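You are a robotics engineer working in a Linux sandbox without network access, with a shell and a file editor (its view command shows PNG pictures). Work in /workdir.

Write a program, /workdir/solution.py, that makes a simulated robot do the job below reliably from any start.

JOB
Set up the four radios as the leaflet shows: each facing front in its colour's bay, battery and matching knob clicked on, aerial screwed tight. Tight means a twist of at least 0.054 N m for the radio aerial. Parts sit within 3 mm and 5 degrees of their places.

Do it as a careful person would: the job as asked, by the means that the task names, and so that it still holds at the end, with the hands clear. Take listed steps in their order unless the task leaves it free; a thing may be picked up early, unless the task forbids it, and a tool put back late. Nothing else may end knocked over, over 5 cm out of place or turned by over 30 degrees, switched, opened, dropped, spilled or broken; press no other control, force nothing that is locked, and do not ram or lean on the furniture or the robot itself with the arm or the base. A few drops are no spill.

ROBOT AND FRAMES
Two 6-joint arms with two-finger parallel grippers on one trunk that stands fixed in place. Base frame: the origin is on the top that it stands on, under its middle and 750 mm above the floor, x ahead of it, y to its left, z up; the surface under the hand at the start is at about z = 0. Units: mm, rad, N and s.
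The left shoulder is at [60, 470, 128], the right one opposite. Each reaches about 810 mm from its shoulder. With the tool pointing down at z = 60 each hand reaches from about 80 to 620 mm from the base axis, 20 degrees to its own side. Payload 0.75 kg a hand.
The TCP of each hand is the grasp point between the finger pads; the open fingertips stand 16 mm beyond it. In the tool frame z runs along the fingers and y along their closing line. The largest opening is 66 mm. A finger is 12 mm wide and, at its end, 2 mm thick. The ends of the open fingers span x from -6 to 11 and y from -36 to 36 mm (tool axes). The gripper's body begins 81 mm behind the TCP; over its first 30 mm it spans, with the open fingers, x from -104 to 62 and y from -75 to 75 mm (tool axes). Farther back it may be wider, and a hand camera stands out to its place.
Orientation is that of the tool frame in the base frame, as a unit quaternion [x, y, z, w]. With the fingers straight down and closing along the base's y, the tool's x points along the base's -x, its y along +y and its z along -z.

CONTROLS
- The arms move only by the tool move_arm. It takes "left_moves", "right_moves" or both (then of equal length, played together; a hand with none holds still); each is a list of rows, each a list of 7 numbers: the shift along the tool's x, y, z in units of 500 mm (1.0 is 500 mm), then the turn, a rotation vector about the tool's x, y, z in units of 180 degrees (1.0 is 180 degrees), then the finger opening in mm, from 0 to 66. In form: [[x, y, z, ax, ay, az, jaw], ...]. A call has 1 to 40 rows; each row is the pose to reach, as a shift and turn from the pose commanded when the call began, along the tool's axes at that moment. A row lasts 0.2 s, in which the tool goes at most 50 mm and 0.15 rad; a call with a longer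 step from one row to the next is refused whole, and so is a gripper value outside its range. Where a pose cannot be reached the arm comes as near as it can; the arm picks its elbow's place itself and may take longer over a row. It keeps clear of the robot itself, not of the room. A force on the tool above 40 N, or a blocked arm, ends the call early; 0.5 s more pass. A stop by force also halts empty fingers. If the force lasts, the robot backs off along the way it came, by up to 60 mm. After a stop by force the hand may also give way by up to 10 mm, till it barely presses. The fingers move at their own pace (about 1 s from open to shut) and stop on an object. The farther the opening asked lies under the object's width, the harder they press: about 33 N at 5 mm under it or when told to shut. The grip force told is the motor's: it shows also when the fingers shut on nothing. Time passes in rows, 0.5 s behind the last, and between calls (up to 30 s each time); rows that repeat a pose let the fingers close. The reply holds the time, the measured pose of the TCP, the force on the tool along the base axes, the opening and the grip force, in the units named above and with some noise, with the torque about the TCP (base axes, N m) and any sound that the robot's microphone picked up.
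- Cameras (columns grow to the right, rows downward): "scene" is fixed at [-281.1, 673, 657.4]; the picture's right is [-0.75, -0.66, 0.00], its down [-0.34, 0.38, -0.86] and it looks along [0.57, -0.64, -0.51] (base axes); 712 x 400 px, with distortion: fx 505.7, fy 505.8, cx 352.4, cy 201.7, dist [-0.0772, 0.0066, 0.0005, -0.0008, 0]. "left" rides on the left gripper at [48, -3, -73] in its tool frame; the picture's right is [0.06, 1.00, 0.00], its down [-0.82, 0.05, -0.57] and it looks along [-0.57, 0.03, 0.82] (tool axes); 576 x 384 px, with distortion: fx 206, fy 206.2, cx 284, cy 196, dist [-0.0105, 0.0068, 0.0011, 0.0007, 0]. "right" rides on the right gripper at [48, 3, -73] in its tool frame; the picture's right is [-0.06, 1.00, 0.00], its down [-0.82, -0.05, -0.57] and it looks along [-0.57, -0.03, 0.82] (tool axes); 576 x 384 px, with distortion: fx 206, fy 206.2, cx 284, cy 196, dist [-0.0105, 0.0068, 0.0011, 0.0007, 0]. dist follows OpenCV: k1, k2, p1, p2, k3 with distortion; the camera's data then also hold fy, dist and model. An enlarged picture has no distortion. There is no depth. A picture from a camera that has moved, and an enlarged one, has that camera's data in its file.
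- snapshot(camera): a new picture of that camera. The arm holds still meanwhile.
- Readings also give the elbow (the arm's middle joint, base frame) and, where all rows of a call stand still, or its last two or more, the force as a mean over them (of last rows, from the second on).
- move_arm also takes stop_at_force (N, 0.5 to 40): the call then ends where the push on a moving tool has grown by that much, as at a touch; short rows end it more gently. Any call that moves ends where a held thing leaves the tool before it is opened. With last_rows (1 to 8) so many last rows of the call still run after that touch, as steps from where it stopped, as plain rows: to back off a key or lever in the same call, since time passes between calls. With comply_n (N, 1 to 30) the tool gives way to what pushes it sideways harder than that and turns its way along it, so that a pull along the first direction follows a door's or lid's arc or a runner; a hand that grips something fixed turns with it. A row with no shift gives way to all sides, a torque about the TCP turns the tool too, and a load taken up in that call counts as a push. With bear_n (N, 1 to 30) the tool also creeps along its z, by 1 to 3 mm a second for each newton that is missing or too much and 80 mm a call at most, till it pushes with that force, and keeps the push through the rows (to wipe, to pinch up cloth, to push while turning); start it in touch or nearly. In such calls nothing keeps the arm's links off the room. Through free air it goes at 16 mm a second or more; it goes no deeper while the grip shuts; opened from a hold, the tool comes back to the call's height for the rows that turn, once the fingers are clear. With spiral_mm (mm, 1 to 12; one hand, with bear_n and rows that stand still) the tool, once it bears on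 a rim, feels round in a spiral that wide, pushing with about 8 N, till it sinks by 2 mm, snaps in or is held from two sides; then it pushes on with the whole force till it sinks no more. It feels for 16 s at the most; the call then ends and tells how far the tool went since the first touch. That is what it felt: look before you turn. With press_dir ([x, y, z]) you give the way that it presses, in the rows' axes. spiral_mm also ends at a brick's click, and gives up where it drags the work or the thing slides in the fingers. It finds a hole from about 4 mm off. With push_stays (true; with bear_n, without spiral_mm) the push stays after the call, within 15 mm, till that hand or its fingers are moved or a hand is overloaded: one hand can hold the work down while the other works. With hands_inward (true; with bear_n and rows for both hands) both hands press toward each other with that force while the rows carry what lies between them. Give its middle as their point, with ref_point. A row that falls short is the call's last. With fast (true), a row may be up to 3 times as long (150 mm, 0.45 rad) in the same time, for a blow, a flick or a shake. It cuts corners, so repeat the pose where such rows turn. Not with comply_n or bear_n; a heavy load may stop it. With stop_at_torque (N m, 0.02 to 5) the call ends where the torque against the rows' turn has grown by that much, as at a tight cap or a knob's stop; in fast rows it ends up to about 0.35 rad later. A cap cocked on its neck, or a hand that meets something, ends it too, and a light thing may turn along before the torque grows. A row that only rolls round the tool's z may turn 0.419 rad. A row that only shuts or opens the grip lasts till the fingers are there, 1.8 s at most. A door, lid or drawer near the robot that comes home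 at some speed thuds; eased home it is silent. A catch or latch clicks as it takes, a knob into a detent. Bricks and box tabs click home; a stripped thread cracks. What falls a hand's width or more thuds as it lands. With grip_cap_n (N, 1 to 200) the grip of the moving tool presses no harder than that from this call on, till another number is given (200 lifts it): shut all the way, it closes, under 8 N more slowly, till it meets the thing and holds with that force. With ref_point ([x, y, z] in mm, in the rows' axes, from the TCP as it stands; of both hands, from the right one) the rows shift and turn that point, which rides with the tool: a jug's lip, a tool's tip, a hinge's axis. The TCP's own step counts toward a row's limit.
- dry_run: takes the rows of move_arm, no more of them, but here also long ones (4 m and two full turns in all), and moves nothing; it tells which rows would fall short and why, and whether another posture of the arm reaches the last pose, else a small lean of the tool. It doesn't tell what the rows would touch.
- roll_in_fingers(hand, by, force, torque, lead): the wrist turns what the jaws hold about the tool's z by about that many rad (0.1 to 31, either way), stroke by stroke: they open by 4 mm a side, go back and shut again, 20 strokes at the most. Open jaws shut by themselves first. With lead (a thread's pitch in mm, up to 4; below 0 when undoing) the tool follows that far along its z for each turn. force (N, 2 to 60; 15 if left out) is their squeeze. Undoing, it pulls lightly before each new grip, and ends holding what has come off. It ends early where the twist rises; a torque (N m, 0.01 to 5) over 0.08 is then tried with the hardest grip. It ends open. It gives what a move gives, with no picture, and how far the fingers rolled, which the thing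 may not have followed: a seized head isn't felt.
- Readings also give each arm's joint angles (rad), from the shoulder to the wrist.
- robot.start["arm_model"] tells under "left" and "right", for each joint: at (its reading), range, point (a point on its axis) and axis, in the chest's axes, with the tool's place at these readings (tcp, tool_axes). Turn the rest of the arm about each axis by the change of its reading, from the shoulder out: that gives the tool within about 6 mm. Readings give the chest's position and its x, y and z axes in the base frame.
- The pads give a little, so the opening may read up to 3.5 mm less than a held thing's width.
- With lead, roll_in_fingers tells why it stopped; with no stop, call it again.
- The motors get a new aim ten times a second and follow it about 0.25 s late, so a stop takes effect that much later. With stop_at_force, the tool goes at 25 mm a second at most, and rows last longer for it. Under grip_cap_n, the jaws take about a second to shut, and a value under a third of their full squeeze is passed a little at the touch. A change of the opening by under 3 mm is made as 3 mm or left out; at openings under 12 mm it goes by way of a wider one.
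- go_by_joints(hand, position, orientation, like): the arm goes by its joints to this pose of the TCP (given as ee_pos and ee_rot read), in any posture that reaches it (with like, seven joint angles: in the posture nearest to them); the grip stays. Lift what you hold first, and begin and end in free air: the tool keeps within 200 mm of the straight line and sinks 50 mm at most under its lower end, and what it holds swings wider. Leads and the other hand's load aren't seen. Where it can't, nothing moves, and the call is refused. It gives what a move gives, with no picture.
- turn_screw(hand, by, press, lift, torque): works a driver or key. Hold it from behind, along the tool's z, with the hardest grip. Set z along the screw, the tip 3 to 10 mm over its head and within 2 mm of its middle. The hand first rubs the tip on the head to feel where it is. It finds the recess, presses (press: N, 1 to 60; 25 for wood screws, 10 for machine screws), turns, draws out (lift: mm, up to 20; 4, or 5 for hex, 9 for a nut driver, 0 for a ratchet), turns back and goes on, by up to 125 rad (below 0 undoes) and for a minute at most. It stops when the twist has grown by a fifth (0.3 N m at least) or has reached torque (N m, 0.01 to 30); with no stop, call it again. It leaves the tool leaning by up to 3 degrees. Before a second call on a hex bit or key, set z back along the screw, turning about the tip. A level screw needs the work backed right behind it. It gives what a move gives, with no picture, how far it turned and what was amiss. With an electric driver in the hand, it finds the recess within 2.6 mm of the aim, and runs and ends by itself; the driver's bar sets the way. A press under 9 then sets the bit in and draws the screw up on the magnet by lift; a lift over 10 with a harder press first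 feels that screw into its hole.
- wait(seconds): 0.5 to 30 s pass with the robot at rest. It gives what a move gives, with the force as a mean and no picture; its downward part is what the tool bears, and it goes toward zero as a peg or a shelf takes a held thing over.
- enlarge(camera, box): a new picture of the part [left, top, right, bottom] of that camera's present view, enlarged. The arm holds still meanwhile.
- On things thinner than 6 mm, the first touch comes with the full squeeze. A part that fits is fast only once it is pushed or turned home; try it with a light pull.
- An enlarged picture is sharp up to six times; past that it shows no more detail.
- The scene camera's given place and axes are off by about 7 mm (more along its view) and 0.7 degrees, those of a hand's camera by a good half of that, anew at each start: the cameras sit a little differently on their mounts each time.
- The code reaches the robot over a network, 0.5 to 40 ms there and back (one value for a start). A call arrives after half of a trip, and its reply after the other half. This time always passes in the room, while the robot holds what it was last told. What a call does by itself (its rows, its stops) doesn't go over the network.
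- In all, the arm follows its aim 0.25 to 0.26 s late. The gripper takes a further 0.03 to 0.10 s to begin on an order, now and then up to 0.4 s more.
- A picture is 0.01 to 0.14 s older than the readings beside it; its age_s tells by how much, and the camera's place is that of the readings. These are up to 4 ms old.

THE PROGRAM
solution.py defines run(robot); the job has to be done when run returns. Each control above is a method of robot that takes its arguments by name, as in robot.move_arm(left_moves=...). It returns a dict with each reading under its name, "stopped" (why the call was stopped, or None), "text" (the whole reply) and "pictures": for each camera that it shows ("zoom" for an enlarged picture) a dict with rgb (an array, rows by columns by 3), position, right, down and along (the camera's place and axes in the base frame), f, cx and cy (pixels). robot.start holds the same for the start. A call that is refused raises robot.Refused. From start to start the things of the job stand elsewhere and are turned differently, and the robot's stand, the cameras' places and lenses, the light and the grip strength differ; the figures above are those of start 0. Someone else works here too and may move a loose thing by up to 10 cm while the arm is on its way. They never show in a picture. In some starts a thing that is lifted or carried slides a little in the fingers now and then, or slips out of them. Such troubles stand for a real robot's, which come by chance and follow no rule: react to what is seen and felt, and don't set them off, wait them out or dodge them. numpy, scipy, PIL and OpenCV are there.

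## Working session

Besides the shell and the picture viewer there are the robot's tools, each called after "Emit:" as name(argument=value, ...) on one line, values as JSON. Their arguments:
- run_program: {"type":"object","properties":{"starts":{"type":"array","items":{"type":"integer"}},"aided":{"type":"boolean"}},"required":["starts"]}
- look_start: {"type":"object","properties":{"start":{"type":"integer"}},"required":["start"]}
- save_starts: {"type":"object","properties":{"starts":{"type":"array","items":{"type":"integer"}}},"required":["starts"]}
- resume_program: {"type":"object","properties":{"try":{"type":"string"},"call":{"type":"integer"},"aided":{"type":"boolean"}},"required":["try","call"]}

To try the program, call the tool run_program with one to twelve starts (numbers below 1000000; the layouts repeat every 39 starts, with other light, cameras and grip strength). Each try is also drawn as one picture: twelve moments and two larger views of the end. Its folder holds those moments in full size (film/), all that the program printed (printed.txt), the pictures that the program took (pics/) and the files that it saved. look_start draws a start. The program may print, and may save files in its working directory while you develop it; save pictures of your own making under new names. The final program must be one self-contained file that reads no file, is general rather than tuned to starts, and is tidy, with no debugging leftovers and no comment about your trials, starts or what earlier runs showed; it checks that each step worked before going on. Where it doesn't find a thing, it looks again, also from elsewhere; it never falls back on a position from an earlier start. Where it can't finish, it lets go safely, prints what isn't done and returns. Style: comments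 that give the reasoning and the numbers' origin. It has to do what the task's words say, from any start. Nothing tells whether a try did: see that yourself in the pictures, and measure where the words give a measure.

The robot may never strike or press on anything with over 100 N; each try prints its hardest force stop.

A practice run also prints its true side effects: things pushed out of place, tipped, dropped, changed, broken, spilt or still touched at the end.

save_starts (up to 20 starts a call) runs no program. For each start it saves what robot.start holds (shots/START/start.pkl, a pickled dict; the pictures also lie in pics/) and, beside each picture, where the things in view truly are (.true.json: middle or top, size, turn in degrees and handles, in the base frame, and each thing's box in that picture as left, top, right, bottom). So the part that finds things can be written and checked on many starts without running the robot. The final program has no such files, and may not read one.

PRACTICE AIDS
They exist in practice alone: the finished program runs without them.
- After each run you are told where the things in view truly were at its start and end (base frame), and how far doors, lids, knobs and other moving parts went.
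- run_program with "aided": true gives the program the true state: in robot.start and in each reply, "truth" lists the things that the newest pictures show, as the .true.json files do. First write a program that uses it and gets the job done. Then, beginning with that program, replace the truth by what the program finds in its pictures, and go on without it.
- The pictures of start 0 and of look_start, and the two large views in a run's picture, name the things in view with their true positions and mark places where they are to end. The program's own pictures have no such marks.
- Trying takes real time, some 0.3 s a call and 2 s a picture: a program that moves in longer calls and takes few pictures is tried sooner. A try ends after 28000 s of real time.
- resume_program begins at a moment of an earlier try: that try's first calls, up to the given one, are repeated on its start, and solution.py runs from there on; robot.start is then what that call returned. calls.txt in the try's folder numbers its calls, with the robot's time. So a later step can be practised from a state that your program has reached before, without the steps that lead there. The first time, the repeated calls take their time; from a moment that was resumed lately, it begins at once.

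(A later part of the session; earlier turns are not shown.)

```bash
cd /workdir; cut -c1-220 runs/054_start174/log.txt | head -70
```

```text
[597] install blue knob blue radio
[598]      not allowed [250.2  92.   17. ] [ 6.4 -4.2 -6.4]
[599]      not allowed [251.3  91.2  18.9] [ 5.4 -3.4 -7.7]
[600]      not allowed [252.6  90.3  20.6] [ 4.3 -2.6 -8.7]
[601]      not allowed [187.4 105.   21.5] [ -0.   0. -10.]
[602]      not allowed [187.7 103.7  21.5] [  0.   0. -10.]
[603]      not allowed [188.7 102.7  21.5] [  0.   0. -10.]
[606]   TURN blue knob left merit 6.5 open 31.0 pick z [ 3.  -1.7 -9.4] x up 0.34 goal [198.5 105.    8.5] tilt 90 z [ -0.  -0. -10.]
[610]     sight 0 blue knob  sup 1.00 n 60 d [-0.3  1.1  1.  -0.1  1.  -0. ]
[629]     glide [-0.2  0.3 -0.3] [-0.2  0.4  0.3] [-0.6 -0.5  0.7]
[632]     sight 1 blue knob held sup 0.95 n 58 d [-0.1 -0.2  0.1 -0.1  0.2 -0. ]
[636]     sight 2 blue knob held sup 1.00 n 58 d [-0.4 -0.2  0.1 -0.   0.2 -0. ]
[644]      landed [-0.5  0.7 -3. ] [ 0.2 -0.4  0.2] F [-0.5  1.8 11.8]
[652]   TURN blue knob right merit 14.9 open 30.5 pick z [ 6.4 -0.  -7.7] x up 0.64 goal [ 115. -180.    0.] tilt 0 z [ 7.6 -0.7 -6.4]
[655]     sight 3 blue knob  sup 0.96 n 80 d [-0.4 -2.4 -0.2  0.3 -1.2 -0. ]
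[683]      landed [ 0.4 -0.5  3.5] [-0.5  1.  -0.2] F [-1.5 -2.3  6.6]
[686]     sight 4 blue knob held sup 0.89 n 79 d [ 0.9 -0.1  0.6 -0.1 -0.3  0. ]
[690]     sight 5 blue knob held sup 0.97 n 79 d [-0.3  0.   0.1 -0.  -0.   0. ]
[698]      landed [-0.4 -1.9 -2.1] [-0.3  0.1 -0.3] F [-2.5  2.5  5.6]
[708]     sight 6 blue knob  sup 1.00 n 78 d [ 3.3 -0.5  0.8  0.   0.   0. ]
[715]     glide [-0.1  0.2  0.2] [ 0.1 -0.2  0. ] [0.2 1.1 2. ]
[718]     sight 7 blue knob held sup 0.85 n 79 d [ 0.1 -0.   0.2 -0.3  0.1  0. ]
[718]   picked True right blue knob w 15.5 [ 2.2 -0.1 18.8]
[722]     sight 8 blue knob held sup 0.80 n 79 d [-0.1 -0.1  0.1 -0.2  0.2 -0. ]
[734]      landed [-0.1 -2.2  0.7] [-0.3  0.4  0.1] F [-0.7 -5.3  4. ]
[744]     sight 9 blue knob  sup 1.00 n 78 d [-0.4 -0.2  0.6  0.  -0.   0. ]
[751]     glide [-0.1 -0.1  0.3] [-0.  -0.1  0. ] [-0.1 -0.5  1.8]
[754]     sight 10 blue knob held sup 0.73 n 79 d [ 0.3 -1.   0.2  0.3 -0.1  0. ]
[754]   picked True left blue knob w 15.9 [ 1.1  0.1 18.2]
[758]     sight 11 blue knob held sup 0.67 n 79 d [-0.   0.1  0.1  0.1  0.   0. ]
[759]     sight 12 blue radio  sup 0.81 n 161 d [ 0.3  0.8  0.4 -0.   0.5  0.6]
[759]    rel [-1.  -1.2 28.8 -0.7  0.1]
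[763]     glide [ 0.7  0.1 -1. ] [-0.5  0.1 -0.3] [ 0.4 -1.2  1. ]
[764]     sight 13 blue knob held sup 0.77 n 79 d [ 0.   0.   0.1  0.1 -0.   0. ]
[765]     sight 14 blue radio  sup 0.85 n 149 d [ 0.  -0.2 -0.4  0.   0.1 -0.5]
[765]    rel [-0.6  1.  19.  -0.8  0. ]
[769]     glide [-0.6  0.6 -5.4] [-0.5  0.9 -0.2] [ 0.8  0.8 15.1]
[770]   !! move_arm ['the left tool went since the first touch: [-0.6, -0.3, -8.1]', 'heard: snap', 'stopped in row 3 (left hand): it sank and bears again, or is held from two sides; the commanded pose is now the measure
[770]      press 6 {'spiral_mm': 2} tip [332.2 133.9 111.3] F [-1.8  0.8  0.8] w 15.9 t 982.3
[772]      push [ 0.1  1.2 -0.4] [0.1 0.5 0.1] steps 2 Fmax 4 lat 2 F [-1.7  0.9  0.8] True
[775]   done blue knob [0. 0. 0. 0. 0. 0.]
```

```bash
cd /workdir; cat src/a_base.py src/b_arm.py
```

```text
"""Sets up four radios in their charger: radios, batteries, knobs, aerials, in the leaflet's order.

The arms' readings are off by degrees and the fits leave about a millimetre of room, so everything
rests on the hand cameras: models of the parts are fitted to the edges in the pictures, first to
calibrate each arm, then from close by before every grasp and every insertion.
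Units are mm, rad and N unless a name or comment says degrees. Poses are 4 x 4 matrices.
"""
import itertools
import math
import re

import cv2
import numpy as np
from scipy.optimize import least_squares, nnls
from scipy.spatial.transform import Rotation

DEG = math.pi / 180
X, Y, Z = np.eye(3)


class Trouble(Exception):
    """A step did not work; the text says which."""


class DeadEnd(Trouble):
    """Trying again at once would change nothing."""


class Lost(Trouble):
    """A part is not where it was thought to be."""

    def __init__(self, part, where='where it was'):
        super().__init__(f'the {part} is not {where}')
        self.part = part


# ---------------------------------------------------------------- poses

def pose(rotation=None, position=(0, 0, 0)):
    T = np.eye(4)
    T[:3, 3] = position
    if rotation is not None:
        T[:3, :3] = rotation
    return T


def turn(vector):
    return cv2.Rodrigues(np.asarray(vector, float))[0]


def shift(x=0.0, y=0.0, z=0.0):
    return pose(None, (x, y, z))


def upright(x, y, z, yaw):
    return pose(turn(Z * yaw), (x, y, z))


def inverse(T):
    return pose(T[:3, :3].T, -T[:3, :3].T @ T[:3, 3])


def apply(T, points):
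    return np.asarray(points, float) @ T[:3, :3].T + T[:3, 3]


def from_twist(v):
    return pose(turn(v[3:]), v[:3])


def to_twist(T):
    return np.r_[T[:3, 3], Rotation.from_matrix(T[:3, :3]).as_rotvec()]


def yaw_of(T):
    return math.atan2(T[1, 0], T[0, 0])


def tilt_of(T):
    return math.acos(min(1.0, T[2, 2]))


def unit(v):
    return v / np.maximum(np.linalg.norm(v, axis=-1, keepdims=True), 1e-9)


def wrap(angle):
    return (angle + math.pi) % (2 * math.pi) - math.pi


def lattice(radius, step, first=X, second=Y):
    line = np.arange(-radius, radius + 0.01, step)
    return np.array([a * first + b * second for a in line for b in line])


def axes_pose(axes, position):
    """Pose from three rounded axes, made orthonormal again."""
    u, _, v = np.linalg.svd(np.transpose(axes))
    return pose(u @ v, position)


def camera_pose(picture):
    return axes_pose([picture['right'], picture['down'], picture['along']], picture['position'])


def hand_down(position, yaw):
    """Tool pose with the fingers straight down and the camera on the side that yaw points to."""
    return pose(turn(Z * yaw) @ np.diag([1.0, -1.0, -1.0]), position)


# ---------------------------------------------------------------- one arm

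JOINTS = [0, 1, 3, 4, 5, 6]     # the third of the seven readings is no joint
WRIST = 200.0                   # from the wrist's centre to the TCP (arm model)
STRETCH = 600.0                 # shoulder to wrist: 606 when straight, less a margin
ELBOW_CRANK = 0.197             # the elbow's reading when the arm is straight (arm model)
BENDS = (25 * DEG, 118 * DEG)   # of the wrist: straight it is singular, and its stop is at 126 degrees
ROLL_LIMIT = 164 * DEG          # the robot allows the last joint 170 degrees each way
FINGERTIP = 16.0
PAD_X = 2.6                     # the middle of the pads lies this far along the tool's x
# Friction holds a joint until its command leads by about this much. These are three quarters of
# the measured leads, so that making up for them errs on the short side.
PLAY = np.array([0.17, 0.80, 0.50, 0.18, 0.28, 0.20]) * DEG
STIFFNESS = np.array([120, 120, 120, 50, 55, 13]) * 1000.0      # N mm/rad, measured by pushing on the table


class Chain:
    """The nominal kinematics given in robot.start."""

    def __init__(self, start, side):
        model, chest = start['arm_model'][side], np.array(start['chest position'])
        # The left arm is the right one's mirror image; its joints are counted the other way to treat both alike.
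        self.sense = np.array([-1, 1, 1, -1, 1, -1]) if side == 'left' else np.ones(6)
        self.at = self.angles(model['at'])
        self.points = np.array(model['point'])[JOINTS] + chest
        self.axes = unit(np.array(model['axis'])[JOINTS]) * self.sense[:, None]
        self.tool = axes_pose(model['tool_axes'], model['tcp'] + chest)
        self.shoulder = self.points[1]

    def angles(self, readings):
        return np.array(readings)[JOINTS] * self.sense

    def forward(self, q):
        """The tool's pose, and each joint's axis and a point on it."""
        T, axes, points = np.eye(4), [], []
        for axis, point, angle in zip(self.axes, self.points, q - self.at):
            axes.append(T[:3, :3] @ axis)
            points.append(apply(T, point))
            R = turn(axis * angle)
            T = T @ pose(R, point - R @ point)
        return T @ self.tool, np.array(axes), np.array(points)

    def solve(self, goal, q):
        """Joint angles for a pose, by Newton's method from q."""
        for _ in range(40):
            T, axes, points = self.forward(q)
            spin = to_twist(goal @ inverse(T))[3:]
            error = np.r_[goal[:3, 3] - T[:3, 3], WRIST * spin]
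            if np.abs(error).max() < 2e-3:
                break
            J = np.r_[np.cross(axes, T[:3, 3] - points).T, WRIST * axes.T]
            step = np.linalg.solve(J.T @ J + np.eye(6), J.T @ error)
            q = q + step / max(1.0, np.abs(step).max() / 0.4)
        return q

    def overhang(self, q):
        """How far the hand hangs out from the shoulder and elbow (m): their load goes with it."""
        T, axes, points = self.forward(q)
        return np.array([axes[j] @ np.cross(T[:3, 3] - points[j], -Z) if j in (1, 2) else 0.0
                         for j in range(6)]) / 1000


class Arm:
    """Moves one hand to true poses, given a calibration of its readings."""

    # The calibration: joint offsets, shift and turn of the arm's foot, shift and turn of the camera
    # on its mount, sag of shoulder and elbow per metre of overhang. SPREAD is what to expect of each.
    SPREAD = np.r_[[2.5 * DEG] * 6, [6.0] * 3, [0.7 * DEG] * 3, [4.0] * 3, [0.5 * DEG] * 3, [1.5 * DEG] * 2]

    def __init__(self, robot, side):
        self.robot, self.side = robot, side
        self.sign = 1 if side == 'left' else -1
        self.chain = Chain(robot.start, side)
        self.cal = np.zeros(len(self.SPREAD))
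        self.sounds = []            # heard since the present step began
        self.take_readings(robot.start)
        self.mount = inverse(self.read) @ camera_pose(robot.start['pictures'][side])
        self.jaw = 66.0
        self.held = None
        self.white = None           # the table's colour in this camera
        self.mount_misfit = None    # how well a pose of the camera explains the fingers' edges
        self.forget_command()

    def take_readings(self, reply):
        side = self.side
        self.read = pose(Rotation.from_quat(reply[side + '_ee_rot']).as_matrix(), reply[side + '_ee_pos'])
        # The pose is read more finely than the joints, so their angles are worked out from it.
        self.q = self.chain.solve(self.read, self.chain.angles(reply[side + '_joint angles']))
        self.force = np.array(reply[side + '_wrist_force'])
        self.width = reply[side + '_gripper_width']
        self.reply = reply
        self.sounds += re.findall(r'\b(snap|click|pop)\b', reply['text'])

    @property
    def clicked(self):
        """A push fit snaps as it takes, and pops as it comes off again."""
        return bool(self.sounds) and self.sounds[-1] != 'pop'

    @property
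    def lead(self):
        """By how much the joints' commands are ahead of their readings, apart from the play."""
        return self.aim_q - self.q - self.play * PLAY

    def forget_command(self):
        """Rows count from the commanded pose, which is never told; after a stop it is near the tool."""
        self.aim, self.aim_q, self.play = self.read.copy(), self.q.copy(), np.zeros(6)

    def offsets(self, q, cal):
        return cal[:6] + np.r_[0, cal[18:20], 0, 0, 0] * self.chain.overhang(q)

    def foot(self, cal):
        return shift(*self.chain.shoulder) @ from_twist(cal[6:12]) @ shift(*-self.chain.shoulder)

    def tool_at(self, q, cal=None):
        cal = self.cal if cal is None else cal
        return self.foot(cal) @ self.chain.forward(q + self.offsets(q, cal))[0]

    def eye(self, cal=None):
        """The camera's true pose in the tool frame."""
        return self.mount @ from_twist((self.cal if cal is None else cal)[12:18])

    @property
    def tool(self):
        return self.tool_at(self.q)

    def joints_for(self, goal, near=None):
        """Readings at which the tool is truly at goal: near given ones, else elbow up, wrist unwound."""
        if near is None:
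            out = goal[:3, 3] - WRIST * goal[:3, 2] - self.chain.shoulder
            bearing = math.atan2(out[1], out[0])
            bend = math.acos(min(np.linalg.norm(out) / 606, 0.995))
            shoulder = math.acos(unit(out)[2]) - bend - ELBOW_CRANK
            elbow = 2 * bend + ELBOW_CRANK
            seed = np.array([bearing, shoulder, elbow, 0.0, math.pi - shoulder - elbow,
                             wrap(bearing - yaw_of(goal) + math.pi)])
        else:
            seed = near + self.offsets(near, self.cal)
        true = self.chain.solve(inverse(self.foot(self.cal)) @ goal, seed)
        q = true - self.offsets(true - self.offsets(true, self.cal), self.cal)
        if near is None:
            q[5] = wrap(q[5])
        return q

    def stretch(self, goal):
        return np.linalg.norm(apply(goal, -WRIST * Z) - apply(self.foot(self.cal), self.chain.shoulder))

    def bend(self, goal):
        """About the angle between forearm and fingers. Upper arm and forearm are of nearly one length."""
        out = apply(goal, -WRIST * Z) - apply(self.foot(self.cal), self.chain.shoulder)
        forearm = turn(unit(np.cross(Z, out)) * math.acos(min(np.linalg.norm(out) / 606, 1))) @ unit(out)
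        return math.acos(np.clip(forearm @ goal[:3, 2], -1, 1))

    def reaches(self, goal):
        """Can the hand take this pose, however it is tilted, with every joint well within its range?"""
        if not (130 < self.stretch(goal) < STRETCH and BENDS[0] < self.bend(goal) < BENDS[1]):
            return False
        q = self.joints_for(goal)
        return abs(q[3]) < 100 * DEG and q[4] > 0 and abs(q[5]) < ROLL_LIMIT

    def roll_at(self, goal):
        """About what the last joint reads at a pose with the fingers down."""
        out = goal[:3, 3] - apply(self.foot(self.cal), self.chain.shoulder)
        return wrap(math.atan2(out[1], out[0]) - yaw_of(goal) + math.pi - self.cal[5])

    def tip(self):
        """The end of the fingers or the foot of what they hold, in the tool frame."""
        if self.held is None:
            return FINGERTIP * Z
        return self.held.in_hand[:3, 3]

    def leaned(self, goal):
        """The pose itself, or, if that is beyond the arm, leaned outward about its tip just enough."""
        tip = apply(goal, self.tip())
        axis = unit(np.cross(tip - self.chain.shoulder, Z))
        step = shift(*tip) @ pose(turn(axis * 0.25 * DEG)) @ shift(*-tip)
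        for _ in range(200):
            if self.stretch(goal) <= STRETCH and self.bend(goal) <= BENDS[1]:
                break
            goal = step @ goal
        return goal

    def rows(self, aims, jaw):
        twists = [to_twist(inverse(self.aim) @ T) for T in aims]
        return {self.side + '_moves': [[float(v) for v in (*t[:3] / 500, *t[3:] / math.pi, jaw)] for t in twists]}

    def may_go(self, goal, opening):
        """Asks the robot whether it would let the hand come down to goal and stray 6 mm from there."""
        ends = [self.joints_for(shift(*d) @ goal) for d in (70 * Z, 35 * Z, 6 * X, 6 * Y, -6 * X, -6 * Y, -4 * Z)]
        way = list(np.linspace(self.q, ends[0], 7)[1:-1])
        aims = [self.chain.forward(q + self.lead)[0] for q in way + ends]
        text = self.robot.dry_run(**self.rows(aims, opening))['text']
        return all(int(row) <= len(way) for row in re.findall(r'\d+', text.split('(')[0]))

    def send(self, aims, **options):
        """Plays commanded poses as rows. False if the robot ended the call early."""
        for first in range(0, len(aims), 40):
            part = aims[first:first + 40]
            self.take_readings(self.robot.move_arm(**self.rows(part, self.jaw), **options))
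            if self.reply['stopped'] or 'out of reach' in self.reply['text']:
                self.forget_command()
                return False
            self.aim = part[-1]
            self.aim_q = self.chain.solve(self.aim, self.q)
        return True

    def command(self, path):
        """Plays a list of commanded joint angles, in rows of 48 mm and 0.145 rad at most."""
        aims, last = [], self.aim
        for q in path:
            aim = self.chain.forward(q)[0]
            step = to_twist(inverse(last) @ aim)
            count = math.ceil(max(np.linalg.norm(step[:3]) / 48, np.linalg.norm(step[3:]) / 0.145, 0.5))
            aims += [last @ from_twist(step * (k + 1) / count) for k in range(count)]
            last = aim
        return self.send(aims)

    def follow(self, path, least=0.05 * DEG):
        """Leads the joints through a list of readings. A joint that turns back is first taken across
        its play, or the joints would set off one after the other and the tool would swerve."""
        lead, wanted, commands = self.lead, self.q.copy(), []
        for q in path:
            moves = np.abs(q - wanted) > least
            self.play = np.where(moves, np.sign(q - wanted), self.play)
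            wanted = np.where(moves, q, wanted)
            commands.append(wanted + lead + self.play * PLAY)
        return self.command(commands)

    def move(self, goal, pace=35.0):
        """Straight to a true pose, at pace mm a row, easing in and out."""
        goal, here = self.leaned(goal), self.tool
        end = self.joints_for(goal)
        end[5] = np.clip(end[5], -ROLL_LIMIT - 3 * DEG, ROLL_LIMIT + 3 * DEG)
        way = goal[:3, 3] - here[:3, 3]
        angle = max(abs(end[5] - self.q[5]), np.linalg.norm(to_twist(inverse(here) @ goal)[3:]))
        count = math.ceil(1.3 * max(np.linalg.norm(way) / pace, angle / 0.13, 0.5))
        path, q = [], self.q
        for s in np.arange(1, count) / count:
            s -= 0.5 * math.sin(2 * math.pi * s) / (2 * math.pi)
            T = self.tool_at(self.q + s * (end - self.q))
            q = self.joints_for(self.leaned(pose(T[:3, :3], here[:3, 3] + s * way)), q)
            path.append(q)
        return self.follow(path + [end])

    def swing(self, goal):
        """To goal by the joints, ending elbow up. From a straight arm, rows may bend the elbow either way."""
        q, like = self.joints_for(goal), np.zeros(7)
        T, like[JOINTS] = self.chain.forward(q)[0], q * self.chain.sense
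        quaternion = Rotation.from_matrix(T[:3, :3]).as_quat()
        self.take_readings(self.robot.go_by_joints(hand=self.side, position=T[:3, 3].tolist(),
                                                   orientation=quaternion.tolist(), like=like.tolist()))
        self.forget_command()

    def miss(self, goal):
        """What the tip lacks of its place at the tool pose goal: shift and turn along the base axes."""
        here = self.tool
        return np.r_[apply(goal, self.tip()) - apply(here, self.tip()), to_twist(goal @ inverse(here))[3:]]

    def nudge(self, goal):
        """One small step toward goal. A joint goes on in its last direction exactly but turns back
        only roughly, so turning back has to earn its cost."""
        within = np.array([0.45, 0.45, 2.0, 0.6 * DEG, 0.6 * DEG, 0.6 * DEG])    # errors that count alike
        _, axes, points = self.chain.forward(self.q)
        J = np.r_[np.cross(axes, apply(self.read, self.tip()) - points).T, axes.T] / within[:, None]
        error, best = self.miss(goal) / within, None
        for back in itertools.product((False, True), repeat=6):
            signs = np.where(self.play < 0, -1, 1) * np.where(back, -1, 1)
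            sizes, rest = nnls(np.r_[J * signs, np.eye(6) / DEG * 0.5], np.r_[error, np.zeros(6)])
            cost = rest ** 2 + np.dot(back, [1, 1, 3, 1, 3, 0.5])
            if best is None or cost < best[0]:
                best = cost, sizes * signs
        return self.follow([self.q + best[1]], least=0.01 * DEG)

    def glide(self, goal, touch=math.inf):
        """Sinks to goal in steps of 3 mm, steering on the way: joints that keep moving hold a line far
        better than joints that are corrected from rest. Ends early once the tool bears touch N more."""
        height, free = -self.miss(goal)[2], self.force[2]
        for above in np.linspace(height, 0, max(1, round(height / 3)) + 1)[1:]:
            if not self.nudge(self.leaned(shift(z=above) @ goal)) or self.force[2] - free > touch:
                break

    def land(self, goal):
        """Sinks to goal, or up to 10 mm beyond, until the hand stands still and bears on something. The
        last step is taken back, so that little push is left when the fingers open or shut."""
        free = self.force[2]
        for above in np.arange(-self.miss(goal)[2] - 2.5, -10, -2.5):
            height, aim = self.tool[2, 3], self.aim_q
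            self.nudge(self.leaned(shift(z=above) @ goal))
            # Friction alone can look like a light touch, so one counts only near the goal.
            is_still = height - self.tool[2, 3] < 1.0
            if self.force[2] - free > ((2.5 if above < 4 else 7) if is_still else 12):
                self.command([aim])
                break

    def leads(self, force):
        """By how much the joints' commands have to lead for the tip to push straight down with that force.
        A command that only lay deeper would make the soft joints push outward too."""
        _, axes, points = self.chain.forward(self.q)
        return np.cross(axes, apply(self.read, self.tip()) - points) @ -Z * force / STIFFNESS

    def ease(self):
        """Takes back a push that is left in the command, or the hand would drop when it lets go. It goes by
        halves: the joints are up to twice as stiff on the way back, and a pull would undo a click."""
        for _ in range(4):
            if self.force[2] > 4:
                self.command([self.aim_q - self.leads((self.force[2] - 1) / 2)])

    def push(self, goal, force):
        """Pushes down toward goal, harder by steps, until something clicks or bears force N."""
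        lead, load, height = self.lead, 0.0, math.inf
        for _ in range(30):
            done = self.clicked     # the click comes a millimetre or two before the end
            before, height = height, -self.miss(goal)[2]
            load += 3.0 if before - height < 1 else 0.0
            q = self.joints_for(self.leaned(shift(z=height - 2) @ goal), self.q)
            if not self.command([q + lead + self.leads(load)]):
                return
            if done or self.force[2] > force or load > 1.5 * force or height < -6:
                break
        self.play[:] = 0
        self.command([self.q + lead])

    def press(self, force, seconds=2.4, **options):
        """Creeps along the tool's z until it pushes with that force."""
        self.send([self.aim] * round(seconds / 0.2), bear_n=force, **options)
        self.forget_command()

    def roll(self, angle, step=0.4, **options):
        """Turns the last joint alone, by step a row, so that the hand keeps its place. Gives how far it got."""
        before, count = self.q[5], math.ceil(abs(angle) / step)
        self.play[5] = np.sign(angle)
        self.send([self.aim @ pose(turn(Z * angle * (k + 1) / count)) for k in range(count)], **options)
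        return self.q[5] - before

    def grip(self, opening):
        self.jaw = float(opening)
        self.send([self.aim] * 2)
```

```bash
cd /workdir; sed -n 1,270p src/d_vision.py
```

```text
# ---------------------------------------------------------------- pictures

def finger_corners(width):
    """One finger's corners in the tool frame, at its tip and well back, on the side of +y."""
    y = width / 2
    return np.array([(-2.4, y, 16), (7.6, y, 16), (-2.4, y + 2, 16), (7.6, y + 2, 16),
                     (-16, y, -65), (28, y, -65), (-16, y + 32, -65), (30, y + 32, -65)])


class View:
    """A hand camera's picture, with the joint readings at which it was taken."""

    def __init__(self, arm, picture):
        self.arm, self.width = arm, arm.width
        self.q = arm.chain.solve(camera_pose(picture) @ inverse(arm.mount), arm.q)
        self.focal = np.array([picture['f'], picture.get('fy', picture['f'])])
        self.centre = np.array([picture['cx'], picture['cy']])
        self.dist = picture.get('dist')
        image = cv2.GaussianBlur(picture['rgb'].astype(np.float32), (0, 0), 0.7)
        self.size = np.array(image.shape[1::-1])
        if arm.white is None:
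            arm.white = self.table_colour(image)
        self.image = image / arm.white      # the table reads 1 in each channel, whatever the light
        self.tints = {}
        self.update()

    @staticmethod
    def table_colour(image):
        """In an overview, the table is the brighter of the nearly colourless things above the fingers."""
        pixels = image[:len(image) // 3].reshape(-1, 3)
        pixels = pixels[pixels.min(1) >= min(0.78, np.quantile(pixels.min(1) / (pixels.max(1) + 1), 0.8))
                        * (pixels.max(1) + 1)]
        light = pixels.sum(1)
        return np.median(pixels[light >= 0.8 * np.quantile(light, 0.9)], 0).astype(np.float32)

    def update(self):
        """Takes over the arm's present calibration."""
        self.tool = self.arm.tool_at(self.q)
        self.T = self.tool @ self.arm.eye()
        mask = np.zeros(self.image.shape[:2], np.uint8)
        for side in (-1, 1):
            corners = apply(inverse(self.arm.eye()), finger_corners(self.width) * (1, side, 1))
            cv2.fillConvexPoly(mask, cv2.convexHull(self.project(corners).astype(np.int32)), 1)
        self.fingers = cv2.dilate(mask, np.ones((3 + 2 * int(self.focal[0] / 150),) * 2, np.uint8))

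    def project(self, points):
        """From the camera frame to pixels."""
        xy = points[..., :2] / np.maximum(points[..., 2:], 1.0)
        if self.dist is not None:
            k1, k2, p1, p2 = self.dist[:4]
            r2 = np.minimum(np.sum(xy * xy, -1, keepdims=True), 4.0)
            xy = xy * (1 + k1 * r2 + k2 * r2 * r2 + 2 * (xy @ (p2, p1))[..., None]) + r2 * (p2, p1)
        return self.centre + self.focal * xy

    def pixels(self, points):
        return self.project(apply(inverse(self.T), points))

    def on_level(self, pixel, z):
        """Where the line of sight through a pixel meets that height (the slight distortion left out)."""
        ray = self.T[:3, :3] @ np.r_[(pixel - self.centre) / self.focal, 1]
        return self.T[:3, 3] + ray * (z - self.T[2, 3]) / min(ray[2], -0.01)

    def shows(self, pixels, in_front=False):
        """Which pixels lie in the picture and clear of the fingers, or are known to be in front of them."""
        inside = np.all((pixels > 3) & (pixels < self.size - 4), -1)
        u, v = np.moveaxis(np.clip(pixels, 0, self.size - 1).astype(int), -1, 0)
        return inside & ((self.fingers[v, u] == 0) | in_front)

    @staticmethod
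    def sample(image, pixels):
        pixels = np.ascontiguousarray(pixels, np.float32)
        return cv2.remap(image, pixels, None, cv2.INTER_LINEAR, borderMode=cv2.BORDER_REPLICATE)

    def tint(self, name):
        """How well each pixel fits a colour, from 0 to 1. Yellow needs a high saturation to part it
        from the boards' wood, whose hue is near."""
        if name not in self.tints:
            hue, saturation, value = cv2.split(cv2.cvtColor(self.image, cv2.COLOR_RGB2HSV))
            if name == 'black':
                fit = (0.42 - value) / 0.12
            elif name == 'grey':
                fit = np.minimum((0.26 - saturation) / 0.1, (value - 0.3) / 0.1)
            else:
                middle, spread, least = {'red': (2, 18, 0.35), 'yellow': (50, 14, 0.58), 'green': (135, 45, 0.25),
                                         'blue': (222, 30, 0.33), 'wood': (33, 14, 0.18)}[name]
                off = np.abs((hue - middle + 180) % 360 - 180)
                fit = np.minimum.reduce([(spread - off) / 5, (saturation - least) / 0.1, (value - 0.15) / 0.08])
            self.tints[name] = np.clip(fit, 0, 1).astype(np.float32)
        return self.tints[name]

    def outline(self, part, T, others):
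        """The edges of part, standing at T, that this picture should show, in the part's frame."""
        eye = apply(inverse(T), self.T[:3, 3])
        points, along, out, silhouette = part.shape.outline(eye)
        world = apply(T, points)
        # Nothing between the fingers is hidden by them, but black shows only against the gap, and only in outline.
        black = part.tint == 'black'
        between = np.abs(apply(inverse(self.tool), world)[:, 1]) < self.width / 2 + (-0.5 if black else 2)
        keep = self.shows(self.pixels(world), between) & (points[:, 2] >= part.buried - 0.5) & (silhouette | (not black))
        keep[keep] = ~part.shape.hides(points[keep], eye)
        for other in others:
            if other is not part and keep.any():
                back = inverse(other.T if other.in_hand is None else self.tool @ other.in_hand)
                keep[keep] = ~other.shape.hides(apply(back, world[keep]), apply(back, self.T[:3, 3]), 0.5)
        return points[keep], along[keep], out[keep], silhouette[keep]

    def edges_near(self, pixels, normals, reach, dark=False):
        """For each pixel the offset along its normal to the likeliest edge, and that edge's contrast.
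        For a dark thing, only edges count that get lighter along the normal."""
        offsets = np.arange(-reach - 1.5, reach + 1.51, 0.5)
        lines = pixels[:, None] + offsets[:, None] * normals[:, None]
        sideways = normals[:, None, ::-1] * (1, -1)
        profile = sum(self.sample(self.image, lines + k * sideways) for k in (-1.5, 0, 1.5)) / 3
        slope = profile[:, 2:] - profile[:, :-2]
        slope = np.linalg.norm(np.maximum(slope, 0) if dark else slope, axis=2)
        before, peak, after = slope[:, :-2], slope[:, 1:-1], slope[:, 2:]
        offsets = offsets[2:-2]
        merit = np.where((peak >= before) & (peak > after), np.sqrt(peak) * np.exp(-0.5 * (offsets / reach) ** 2), 0)
        best = np.arange(len(merit)), merit.argmax(1)
        between = (before[best] - after[best]) / np.minimum(before[best] - 2 * peak[best] + after[best], -1e-9)
        return offsets[best[1]] + np.clip(between, -1, 1) / 4, np.where(merit[best] > 0, peak[best], 0)


def normals_in_picture(view, to_camera, points, along, out=None):
    """The pixels of edge points and the edges' normals there, on the side of `out` if that is given."""
    pixels = view.project(apply(to_camera, points))
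    normals = unit(view.project(apply(to_camera, points + 0.2 * along)) - pixels)[:, ::-1] * (-1, 1)
    if out is not None:
        normals[np.sum(normals * (view.project(apply(to_camera, points + out)) - pixels), 1) < 0] *= -1
    return pixels, normals


def spread(across, up, tilt, yaw):
    """Uncertainty of a part's pose, in mm and degrees."""
    return np.array([across, across, up, tilt * DEG, tilt * DEG, yaw * DEG])


class Sighting:
    """A part's pose fitted to the edges in one picture, starting from a guess that is good to within
    the first of reaches (mm). The fit is held toward `expected` by the uncertainty `doubt`."""

    def __init__(self, view, part, guess, doubt, others=(), reaches=(2.0, 1.2, 0.8, 0.5, 0.5), expected=None):
        self.view, self.part, self.T = view, part, guess
        self.support, self.count = 0.0, 0
        expected = guess if expected is None else expected
        for reach in reaches:
            points, along, out, silhouette = view.outline(part, self.T, others)
            if len(points) < 12:
                self.support = 0.0
                return
            to_camera = inverse(view.T) @ self.T
            pixels, normals = normals_in_picture(view, to_camera, points, along, out)
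            scale = view.focal[0] / np.median(apply(to_camera, points)[:, 2])       # pixels per mm
            offsets, contrast = view.edges_near(pixels, normals, max(2.0, reach * scale), part.tint == 'black')
            slopes = np.stack([np.sum((view.project(apply(to_camera, points + 0.01 * axis)) - pixels) * normals, 1)
                               for axis in (X, Y, Z)], 1) / 0.01
            J = np.c_[slopes, np.cross(points, slopes)]
            # An edge is good to a fraction of a pixel plus what the shapes lack; one that is faint,
            # or a crease in a rounded surface, counts for less.
            noise = (0.7 + 0.3 * scale) * np.where(silhouette | (part.shape is CHARGER), 1.0, 2.0)
            trust = np.clip((contrast - 0.015) / 0.04, 0, 1) / noise ** 2
            off, step = to_twist(inverse(expected) @ self.T), np.zeros(6)
            for _ in range(4):
                weights = trust / (1 + ((offsets - J @ step) / max(0.6, reach * scale / 2.5)) ** 2)
                H = J.T @ (J * weights[:, None])
                step = np.linalg.solve(H + np.diag(doubt ** -2.0), J.T @ (weights * offsets) - off / doubt ** 2)
            self.T = self.T @ from_twist(step)
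            rest = offsets - J @ step
            self.support = np.mean((np.abs(rest) < max(0.9, 0.45 * scale)) & (contrast > 0.025))
        self.count = len(points)
        self.in_camera = inverse(view.T) @ self.T
        # What this picture alone says of the pose, as six equations, none trusted beyond 0.2 mm or 0.1 degrees.
        floor = spread(0.2, 0.2, 0.1, 0.1)
        u, s, v = np.linalg.svd(J * floor * np.sqrt(weights)[:, None], full_matrices=False)
        self.rows = (s / np.hypot(1, s))[:, None] * v / floor
        self.rest = u.T @ (rest * np.sqrt(weights)) / np.hypot(1, s)

    def misfit(self, in_camera):
        return self.rows @ to_twist(inverse(self.in_camera) @ in_camera) - self.rest


def scan(views, part, T, slides, others=()):
    """Slides the part's outline over a lattice of shifts. Gives the best score and pose; the score is
    near 1 if the outline lies on edges, with the part's colour inside and not outside."""
    step = np.linalg.norm(slides[1] - slides[0])
    total, weight = np.zeros(len(slides)), 1e-6
    for view in views:
        points, along, out, silhouette = view.outline(part, T, others)
        eye = apply(inverse(T), view.T[:3, 3])
        # A view that shows little of the outline says little, or a part could be "found" behind any other.
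        whole, _, _, rim = part.shape.outline(eye)
        share = min(1.0, 1.4 * silhouette.sum() / np.sum(rim & (whole[:, 2] >= part.buried - 0.5)))
        silhouette &= ~part.shape.hides(eye + 3 * (points + 2 * out - eye), eye)    # not against itself
        pick = np.linspace(0, len(points) - 1, min(len(points), 110)).astype(int)
        if silhouette[pick].sum() < 6:
            continue
        points, along, out, silhouette = points[pick], along[pick], out[pick], silhouette[pick]
        to_camera = inverse(view.T) @ T
        _, normals = normals_in_picture(view, to_camera, points, along, out)
        gap = max(1.5, step * view.focal[0] / np.median(apply(to_camera, points)[:, 2]))
        slid = view.pixels(apply(T, points) + slides[:, None])
        inner, outer = slid - gap * normals, slid + gap * normals
        contrast = np.linalg.norm(view.sample(view.image, inner) - view.sample(view.image, outer), axis=2)
        tint = view.tint(part.tint)
        border = (view.sample(tint, inner) * (1 - 0.7 * view.sample(tint, outer)))[:, silhouette]
        total += share * (0.4 * np.minimum(contrast / 0.2, 1).mean(1) + 0.6 * border.mean(1))
        weight += share
    best = total.argmax()
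    return total[best] / max(weight, 0.35 * len(views)), shift(*slides[best]) @ T


def ground_grid(middle, reach, level):
    """Points 3 mm apart, up to reach from middle along x and y."""
    line = np.arange(-reach, reach, 3.0)
    return np.stack(np.meshgrid(middle[0] + line, middle[1] + line, [level], indexing='ij'), -1)[:, :, 0]


def tint_map(views, tint, grid, probes):
    """For each grid point, how well the views show that colour at the probes' offsets from it."""
    total, seen = 0.0, 0.0
    for view, probe in itertools.product(views, probes):
        pixels = view.pixels(grid + probe)
        shown = view.shows(pixels)
        total, seen = total + shown * view.sample(view.tint(tint), pixels), seen + shown
    return total / (seen + 0.3)


def likely_spots(views, part, grid, count):
    """Up to count grid points where all views show the part's colour along an upright line and
    something else around it."""
    height, radius = part.shape.height, 16 if part.shape.is_round else 42
    core = tint_map(views, part.tint, grid, [f * height * Z for f in (0.45, 0.65, 0.85)])
    ring = tint_map(views, part.tint, grid, [turn(Z * a * DEG) @ (radius, 0, 0.65 * height) for a in range(0, 360, 60)])
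    merit = cv2.GaussianBlur(core - 0.8 * ring, (0, 0), radius / 16)
    spots = []
    while len(spots) < count and merit.max() > 0.2:
        spots.append(grid[np.unravel_index(merit.argmax(), merit.shape)])
        merit[np.linalg.norm(grid - spots[-1], axis=2) < 0.7 * radius] = 0
    return spots


def search(views, part, spots, others=(), yaws=range(0, 360, 15)):
    """The best standing pose of the part near each spot, with its score, best first."""
    found = []
    for spot in spots:
        if part.shape.is_round:
            _, T = scan(views, part, shift(*spot), lattice(9, 1.5), others)
            found.append(scan(views, part, T, lattice(2, 1), others))
            continue
        rough = [scan(views, part, upright(*spot, yaw * DEG), lattice(15, 3), others) for yaw in yaws]
        rough.sort(key=lambda hit: -hit[0])
        found.append(max((scan(views, part, T @ upright(0, 0, 0, yaw * DEG), lattice(3, 1), others)
                          for _, T in rough[:4] for yaw in (-8, -4, 0, 4, 8)), key=lambda hit: hit[0]))
    return sorted(found, key=lambda hit: -hit[0])


class EdgeMap:
    """Where a view has edges, by direction and spread over reach mm, so that very many poses can be
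    tried quickly. What the fingers and the known parts cover is left out."""

    DIRECTIONS = 12

    def __init__(self, view, part, others, reach):
        self.view = view
        covered = view.fingers.copy()
        for other in others:
            for hull in other.shape.hulls if other is not part and other.tint else ():
                seen = apply(inverse(view.T) @ other.T, hull)
                if seen[:, 2].min() > 20:
```

```bash
cd /workdir; sed -n 270,520p src/d_vision.py; awk 'length>120{print FILENAME": "FNR": "length}' src/*.py; python -m pyflakes --version
```

```text
                if seen[:, 2].min() > 20:
                    cv2.fillConvexPoly(covered, cv2.convexHull(view.project(seen).astype(np.int32)), 1)
        covered[[0, -1]] = covered[:, [0, -1]] = 1
        self.open = cv2.dilate(covered, np.ones((3, 3), np.uint8)) == 0
        # A battery hardly stands out from the table, so a step of 0.075 in brightness counts in full.
        gx, gy = (cv2.Sobel(view.image, -1, *order, scale=1 / 4) for order in ((1, 0), (0, 1)))
        cos2, sin2 = (cv2.GaussianBlur(np.sum(g, 2), (0, 0), 0.8) for g in (gx * gx - gy * gy, 2 * gx * gy))
        strength = self.open * np.clip((np.hypot(cos2, sin2) ** 0.5 - 0.025) / 0.05, 0, 1)
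        radius = max(1, round(reach * view.focal[0] / view.T[2, 3]))
        disc = cv2.getStructuringElement(cv2.MORPH_ELLIPSE, (2 * radius + 1,) * 2)

        def widened(image):
            return cv2.GaussianBlur(cv2.dilate(image.astype(np.float32), disc), (0, 0), radius / 2) * self.open

        self.edges = np.array([widened(strength * np.maximum(np.cos(np.arctan2(sin2, cos2) - angle), 0) ** 4)
                               for angle in np.arange(self.DIRECTIONS) * 2 * math.pi / self.DIRECTIONS])
        self.inside = widened(view.tint(part.tint))
        self.outside = widened(1 - view.tint(part.tint) * (part.tint != 'grey'))


def sweep(maps, part, T, slides):
    """Like scan, for a part in any attitude and on edge maps: the best score and pose."""
    shape, found, shown = part.shape, 0.0, 0.0
    core = np.concatenate([hull.mean(0) + 0.6 * (hull[::len(hull) // 8] - hull.mean(0)) for hull in shape.hulls[:2]])
    for edge_map in maps:
        view = edge_map.view
        eye = apply(inverse(T), view.T[:3, 3])
        points, along, out, silhouette = shape.outline(eye)
        pick = np.flatnonzero(~shape.hides(points, eye) & (silhouette | (part.tint == 'grey')))
        pick = pick[np.linspace(0, len(pick) - 1, 48).astype(int)]
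        _, normals = normals_in_picture(view, inverse(view.T) @ T, points[pick], along[pick])
        direction = np.round(np.arctan2(*normals.T[::-1]) / math.pi * EdgeMap.DIRECTIONS).astype(int) % EdgeMap.DIRECTIONS
        values, counts = [], []
        for probes, image, layer in ((points[pick], edge_map.edges, (direction,)), (core, edge_map.inside, ()),
                                     ((points + 3 * out)[pick[::3]], edge_map.outside, ())):
            pixels = np.clip(view.pixels(apply(T, probes) + slides[:, None]) + 0.5, 0, view.size - 1).astype(int)
            where = pixels[..., 1], pixels[..., 0]
            values.append(image[layer + where].mean(1))
            counts.append(edge_map.open[where].mean(1))
        found, shown = found + np.array(values), shown + np.array(counts)
    score = np.prod(found / (shown + 0.15), 0)
    return score.max(), shift(*slides[score.argmax()]) @ T


def attitudes(part):
    """For each way in which a part may come to rest, its poses all round, over the origin."""
    tips = {'radio': (90 * X, -90 * X, 90 * Y, -90 * Y),
            'battery': (30 * X, -30 * X, 55 * X, -55 * X, 90 * X, 90 * Y, 110 * Y, 70 * Y)}.get(part.name, (90 * X,))
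    return [[upright(0, 0, 0, yaw * DEG) @ part.shape.resting(turn(tip * DEG))
             for yaw in (range(0, 360, 15) if tip.any() or not part.shape.is_round else (0,))] for tip in (0 * X, *tips)]


def fit_pose(views, part, T, others):
    """Fits a pose that is good to some millimetres to several views at once. Gives its merit and the
    pose: the share of its edges that were found, and more or less for a dark patch seen or missed."""
    doubt = spread(5, 5, 8, 8)
    for reach in (5, 4, 3, 2, 1.5, 1):
        sightings = [s for s in (Sighting(view, part, T, doubt, others, (reach,)) for view in views) if s.count]
        errors, step = [s.misfit(inverse(s.view.T) @ T) for s in sightings], np.zeros(6)
        for _ in range(5):      # a view that has caught on something else loses its say
            H, pull = np.diag(doubt ** -2.0), np.zeros(6)
            for s, error in zip(sightings, errors):
                weight = 1 / (1 + np.sum((error + s.rows @ step) ** 2) / 20)
                H, pull = H + weight * s.rows.T @ s.rows, pull - weight * s.rows.T @ error
            step = np.linalg.solve(H, pull)
        T = T @ from_twist(step)
    sightings = [Sighting(view, part, T, spread(0.5, 0.5, 0.5, 0.5), others, (1.5, 1, 0.7)) for view in views]
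    whole = sum(len(part.shape.outline(apply(inverse(T), view.T[:3, 3]))[0]) for view in views)
    support = sum(s.support * s.count for s in sightings) / max(sum(s.count for s in sightings), 0.35 * whole)
    signs = []
    for sighting in sightings if part.shape.telltale else ():
        (points, normal), view = part.shape.telltale, sighting.view
        pixels = view.pixels(apply(sighting.T, points))
        if unit(apply(inverse(T), view.T[:3, 3]) - points.mean(0)) @ normal > 0.2 and view.shows(pixels).all():
            light = view.sample(view.image, pixels[None]).max(2)
            signs.append(0.1 if np.quantile(light, 0.06) < 0.62 * np.median(light) else -0.1)
    return support + max(signs, default=0.0), T


def all_round(part, step=18):
    """Rotations step degrees apart, from upright to past level. The rest follow by half a turn."""
    for tip in range(0, 120, step):
        for bearing in np.linspace(0, 360, max(1, round(360 * math.sin(tip * DEG) / step)), endpoint=False):
            for spin in range(0, {'radio': 360, 'battery': 180}.get(part.name, 1), step):
                yield turn(Z * bearing * DEG) @ turn(X * tip * DEG) @ turn(Z * (spin - bearing) * DEG)


def identify(views, part, place, level, others, possible):
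    """The best possible pose of the part near that place, on or a little over that level, and its merit.
    A fallen part may lean on anything, so every attitude is tried, from coarse to fine."""
    shape, step = part.shape, {'knob': 4, 'aerial': 5}.get(part.name, 8)
    coarse, fine = ([EdgeMap(view, part, others, reach) for view in views] for reach in (0.6 * step, 2.0))
    corners = np.concatenate(shape.hulls)

    def turned(T, vector):
        return T @ shift(*shape.middle) @ pose(turn(vector)) @ shift(*-shape.middle)

    def ranked(hits):
        return sorted((hit for hit in hits if possible(hit[1])), key=lambda hit: -hit[0])

    slides = np.concatenate([lattice(3 * step, step) + z * Z for z in range(0, int(level) + 17, step)])
    starts = []
    for _, T in ranked(sweep(coarse, part, shift(*place[:2]) @ shape.resting(R), slides) for R in all_round(part)):
        if len(starts) < 12 and all(np.abs(apply(T - other, corners)).max() > 2.2 * step for other in starts):
            starts.append(T)
    slides, hits = np.concatenate([lattice(3, 3) + z * Z for z in (-3, 0, 3)]), []
    for T in starts:
        for angle in (8 * DEG, 8 * DEG, 4 * DEG):
            score, T = max((sweep(fine, part, turned(T, angle * axis), slides) for axis in (0 * X, X, -X, Y, -Y, Z, -Z)),
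                           key=lambda hit: hit[0])
        hits.append((score, T))
    fits = ranked(fit_pose(views, part, T, others) for _, T in ranked(hits)[:5])
    if not fits:
        return 0.0, None
    # The outlines are nearly the same after a slide along the part, or half a turn about any of its axes;
    # those of a knob, which is as high as wide, after a quarter turn too.
    quarters = [turn(Z * a * DEG) @ X * math.pi / 2 for a in range(0, 360, 45) if part.name == 'knob']
    fits = ranked(fits + [fit_pose(views, part, turned(fits[0][1], quarter), others) for quarter in quarters])
    fits = ranked(fits + [fit_pose(views, part, fits[0][1] @ shift(z=z), others) for z in (-7, 7)])
    fits = ranked(fits + [fit_pose(views, part, turned(fits[0][1], math.pi * axis), others) for axis in (X, Y, Z)])
    merit, T = fits[0]
    return (merit + sweep(fine, part, T, np.zeros((1, 3)))[0]) / 2, T


def board_outline(views, near):
    """A board's pose but for a half turn: its rectangle has wood just inside and, unlike a wooden
    floor, none just outside. None if there is no such place."""
    grid = ground_grid(near, 240, 0.0)
    wood = tint_map(views, 'wood', grid, [BOARD_TOP * Z]).astype(np.float32)
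    cells, hits = ground_grid((0, 0), 180, 0.0), []
    for yaw in np.arange(0, 180, 2) * DEG:
        beyond = np.max(np.abs(cells @ turn(Z * yaw))[..., :2] - BOARD.boxes[0][1][:2], -1)
        kernel = -np.sign(beyond) * (np.abs(beyond) < 10)
        merit = cv2.filter2D(wood, -1, kernel / np.sum(kernel > 0), borderType=cv2.BORDER_CONSTANT)
        hits.append((merit.max(), upright(*grid[np.unravel_index(merit.argmax(), merit.shape)], yaw)))
    score, T = max(hits, key=lambda hit: hit[0])
    return T if score > 0.3 else None


def charger_from_labels(view):
    """The charger's pose as this view sees it, from two or more of its labels; None without them.
    Good to some millimetres even before the arm is calibrated."""
    blobs = []
    for colour, x in zip(COLOURS, BAY_X):
        mask = (view.tint(colour) > 0.5).astype(np.uint8)
        for contour in cv2.findContours(mask, cv2.RETR_EXTERNAL, cv2.CHAIN_APPROX_NONE)[0]:
            if len(contour) < 30 or not view.shows(contour[:, 0]).all():
                continue
            flat = np.array([view.on_level(p, CHARGER_TOP)[:2] for p in contour[::2, 0]], np.float32)
            middle, sides, _ = cv2.minAreaRect(flat)
            if 40 < max(sides) < 66 and 15 < min(sides) < 30 and cv2.contourArea(flat) > 0.75 * np.prod(sides):
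                blobs.append((x, np.array(middle)))
    best = []
    for (x1, p1), (x2, p2) in itertools.combinations(blobs, 2):
        if x1 != x2 and abs(np.linalg.norm((p2 - p1) / (x2 - x1)) - 1) < 0.2:
            row = [(x, p) for x, p in blobs if np.linalg.norm(p1 + (x - x1) * (p2 - p1) / (x2 - x1) - p) < 14]
            if len(row) > len(best):
                best = row
    if not best:
        return None
    (x1, p1), (x2, p2) = best[0], best[-1]
    guess = upright(*p1, 0, math.atan2(*(p2 - p1)[::-1])) @ shift(-x1, -LABEL_Y)
    labels = np.array([(x, LABEL_Y, CHARGER_TOP) for x, _ in best])
    pixels = view.pixels([(*p, CHARGER_TOP) for _, p in best])
    loose = spread(30, 10, 2, 10) if not view.arm.cal[:6].any() else spread(30, 3, 0.6, 10)

    def misfit(v):
        return np.r_[(view.pixels(apply(guess @ from_twist(v * loose), labels)) - pixels).ravel() / 0.5, v]

    return guess @ from_twist(least_squares(misfit, np.zeros(6)).x * loose)


def calibrate_mount(arm, views):
    """Finds how the camera sits on the hand from three edges of each finger: the tip, the far inner
    edge and the near outer edge."""
    lines = []
    for view in views:
        y = view.width / 2
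        ends = [((-1.6, y, 16), (6.8, y, 16)), ((-2.7, y, 14), (-7.2, y, -14)), ((8.1, y + 2.4, 14), (15.1, y + 11.3, -14))]
        points = np.concatenate([np.linspace(a, b, 14) for a, b in ends])
        along = np.repeat([unit(np.subtract(b, a)) for a, b in ends], 14, 0)
        lines.append((np.r_[points, points * (1, -1, 1)], np.r_[along, along * (1, -1, 1)]))

    def contrast(move):
        total = 0.0
        for view, (points, along) in zip(views, lines):
            pixels, normals = normals_in_picture(view, inverse(arm.mount @ shift(*move)), points, along)
            inner, outer = (view.sample(view.tint('black'), pixels[None] + k * normals) for k in (-5, 5))
            total += np.abs(inner - outer).sum()
        return total

    mount = np.zeros(6)
    for radius, step in ((12, 2.0), (2, 0.7)):
        line = np.arange(-radius, radius + 0.01, step)
        mount[:3] = max((mount[:3] + move for move in itertools.product(line, repeat=3)), key=contrast)
    for reach in (8, 5, 3, 3):
        targets = []
        for view, (points, along) in zip(views, lines):
            pixels, normals = normals_in_picture(view, inverse(arm.mount @ from_twist(mount)), points, along)
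            offsets, strength = view.edges_near(pixels, normals, reach)
            targets.append((pixels + offsets[:, None] * normals, normals * (strength > 0.03)[:, None]))

        def misfit(v):
            back = inverse(arm.mount @ from_twist(v))
            return np.concatenate([np.sum((view.project(apply(back, points)) - pixels) * normals, 1)
                                   for view, (points, _), (pixels, normals) in zip(views, lines, targets)]
                                  + [v / Arm.SPREAD[12:18]])

        mount = least_squares(misfit, mount, loss='soft_l1', x_scale=Arm.SPREAD[12:18]).x
    arm.cal[12:18] = mount
    arm.mount_misfit = misfit
    return np.median(np.abs(misfit(mount)))


def calibrate(arm, sightings, movable):
    """Fits the arm's calibration, and the places of the movable parts, to all its sightings."""
    count = len(arm.cal)
    views = {s.view for s in sightings}
    scales = np.r_[Arm.SPREAD, np.tile([30, 30, 10 * DEG], len(movable))]

    def places(v):
        moved = {part: part.T @ upright(x, y, 0, yaw) for part, (x, y, yaw) in zip(movable, v[count:].reshape(-1, 3))}
        return {s.part: moved.get(s.part, s.part.T) for s in sightings}

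    def misfit(scaled):
        v = scaled * scales
        cameras = {view: inverse(arm.tool_at(view.q, v[:count]) @ arm.eye(v[:count])) for view in views}
        at = places(v)
        errors = [s.misfit(cameras[s.view] @ at[s.part]) for s in sightings]
        # A sighting that is far off, as of a part that was moved since, loses its say.
        errors = [e * (1 + e @ e / 20) ** -0.4 for e in errors]
        fingers = arm.mount_misfit(v[12:18])
        return np.concatenate(errors + [0.5 * fingers / (1 + fingers ** 2) ** 0.25, scaled])

    start = np.r_[arm.cal, np.zeros(3 * len(movable))] / scales
    v = least_squares(misfit, start, max_nfev=15, ftol=1e-3, diff_step=1e-5).x * scales
    arm.cal = v[:count]
    for part, T in places(v).items():
        part.T = T
    for view in views:
        view.update()

src/d_vision.py: 100: 121
src/d_vision.py: 301: 122
src/d_vision.py: 319: 121
src/d_vision.py: 378: 121
src/d_vision.py: 448: 124
src/e_job.py: 367: 121
src/e_job.py: 389: 123
python3.13: No module named pyflakes
```

```bash
cd /workdir; grep -l "heard: pop\|, pop" runs/04[0-9]_*/log.txt runs/05*_*/log.txt; grep -c . /dev/null; ls runs | grep -c "^04[0-9]\|^053"; for f in $(grep -l "pop" runs/04[0-9]_*/log.txt runs/05*_*/log.txt); do echo $f; grep -n -B3 -A6 "pop" $f | cut -c1-170 | head -30; done | head -120
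```

```text
runs/046_start120/log.txt
0
71
runs/046_start120/log.txt
329-[685]    rel [ 1.2 -0.5  0.4 -0.1 -0.9]
330-[689]   !! move_arm ['heard: snap']
331-[691]      push [ 0.4 -1.4  2.2] [-0.3 -0.  -0.1] steps 6 Fmax 20 lat 6 F [-3.6  4.6 -3.7] True
332:[692]   !! move_arm ['heard: pop']
333-[696]     sight 148 yellow radio  sup 0.83 n 149 d [-1.3 -0.3 -0.4  0.2 -0.4 -2.8]
334-[697]     sight 149 yellow knob  sup 0.86 n 79 d [ 0.2  0.3  0.9  0.  -0.   0. ]
335-[706]     glide [ 0.4  0.5 -1.7] [ 0.6 -0.3  0. ] [ 1.9 -4.9  5.2]
336-[710]   !! move_arm ['heard: snap']
337-[712]      push [ 0.8 -0.1  0.3] [-0.1  0.4  0.2] steps 6 Fmax 28 lat 5 F [-0.3 -2.   6. ] True
338-[714]   done yellow knob [ 0.2  0.3  0.9  0.  -0.   0. ]
```

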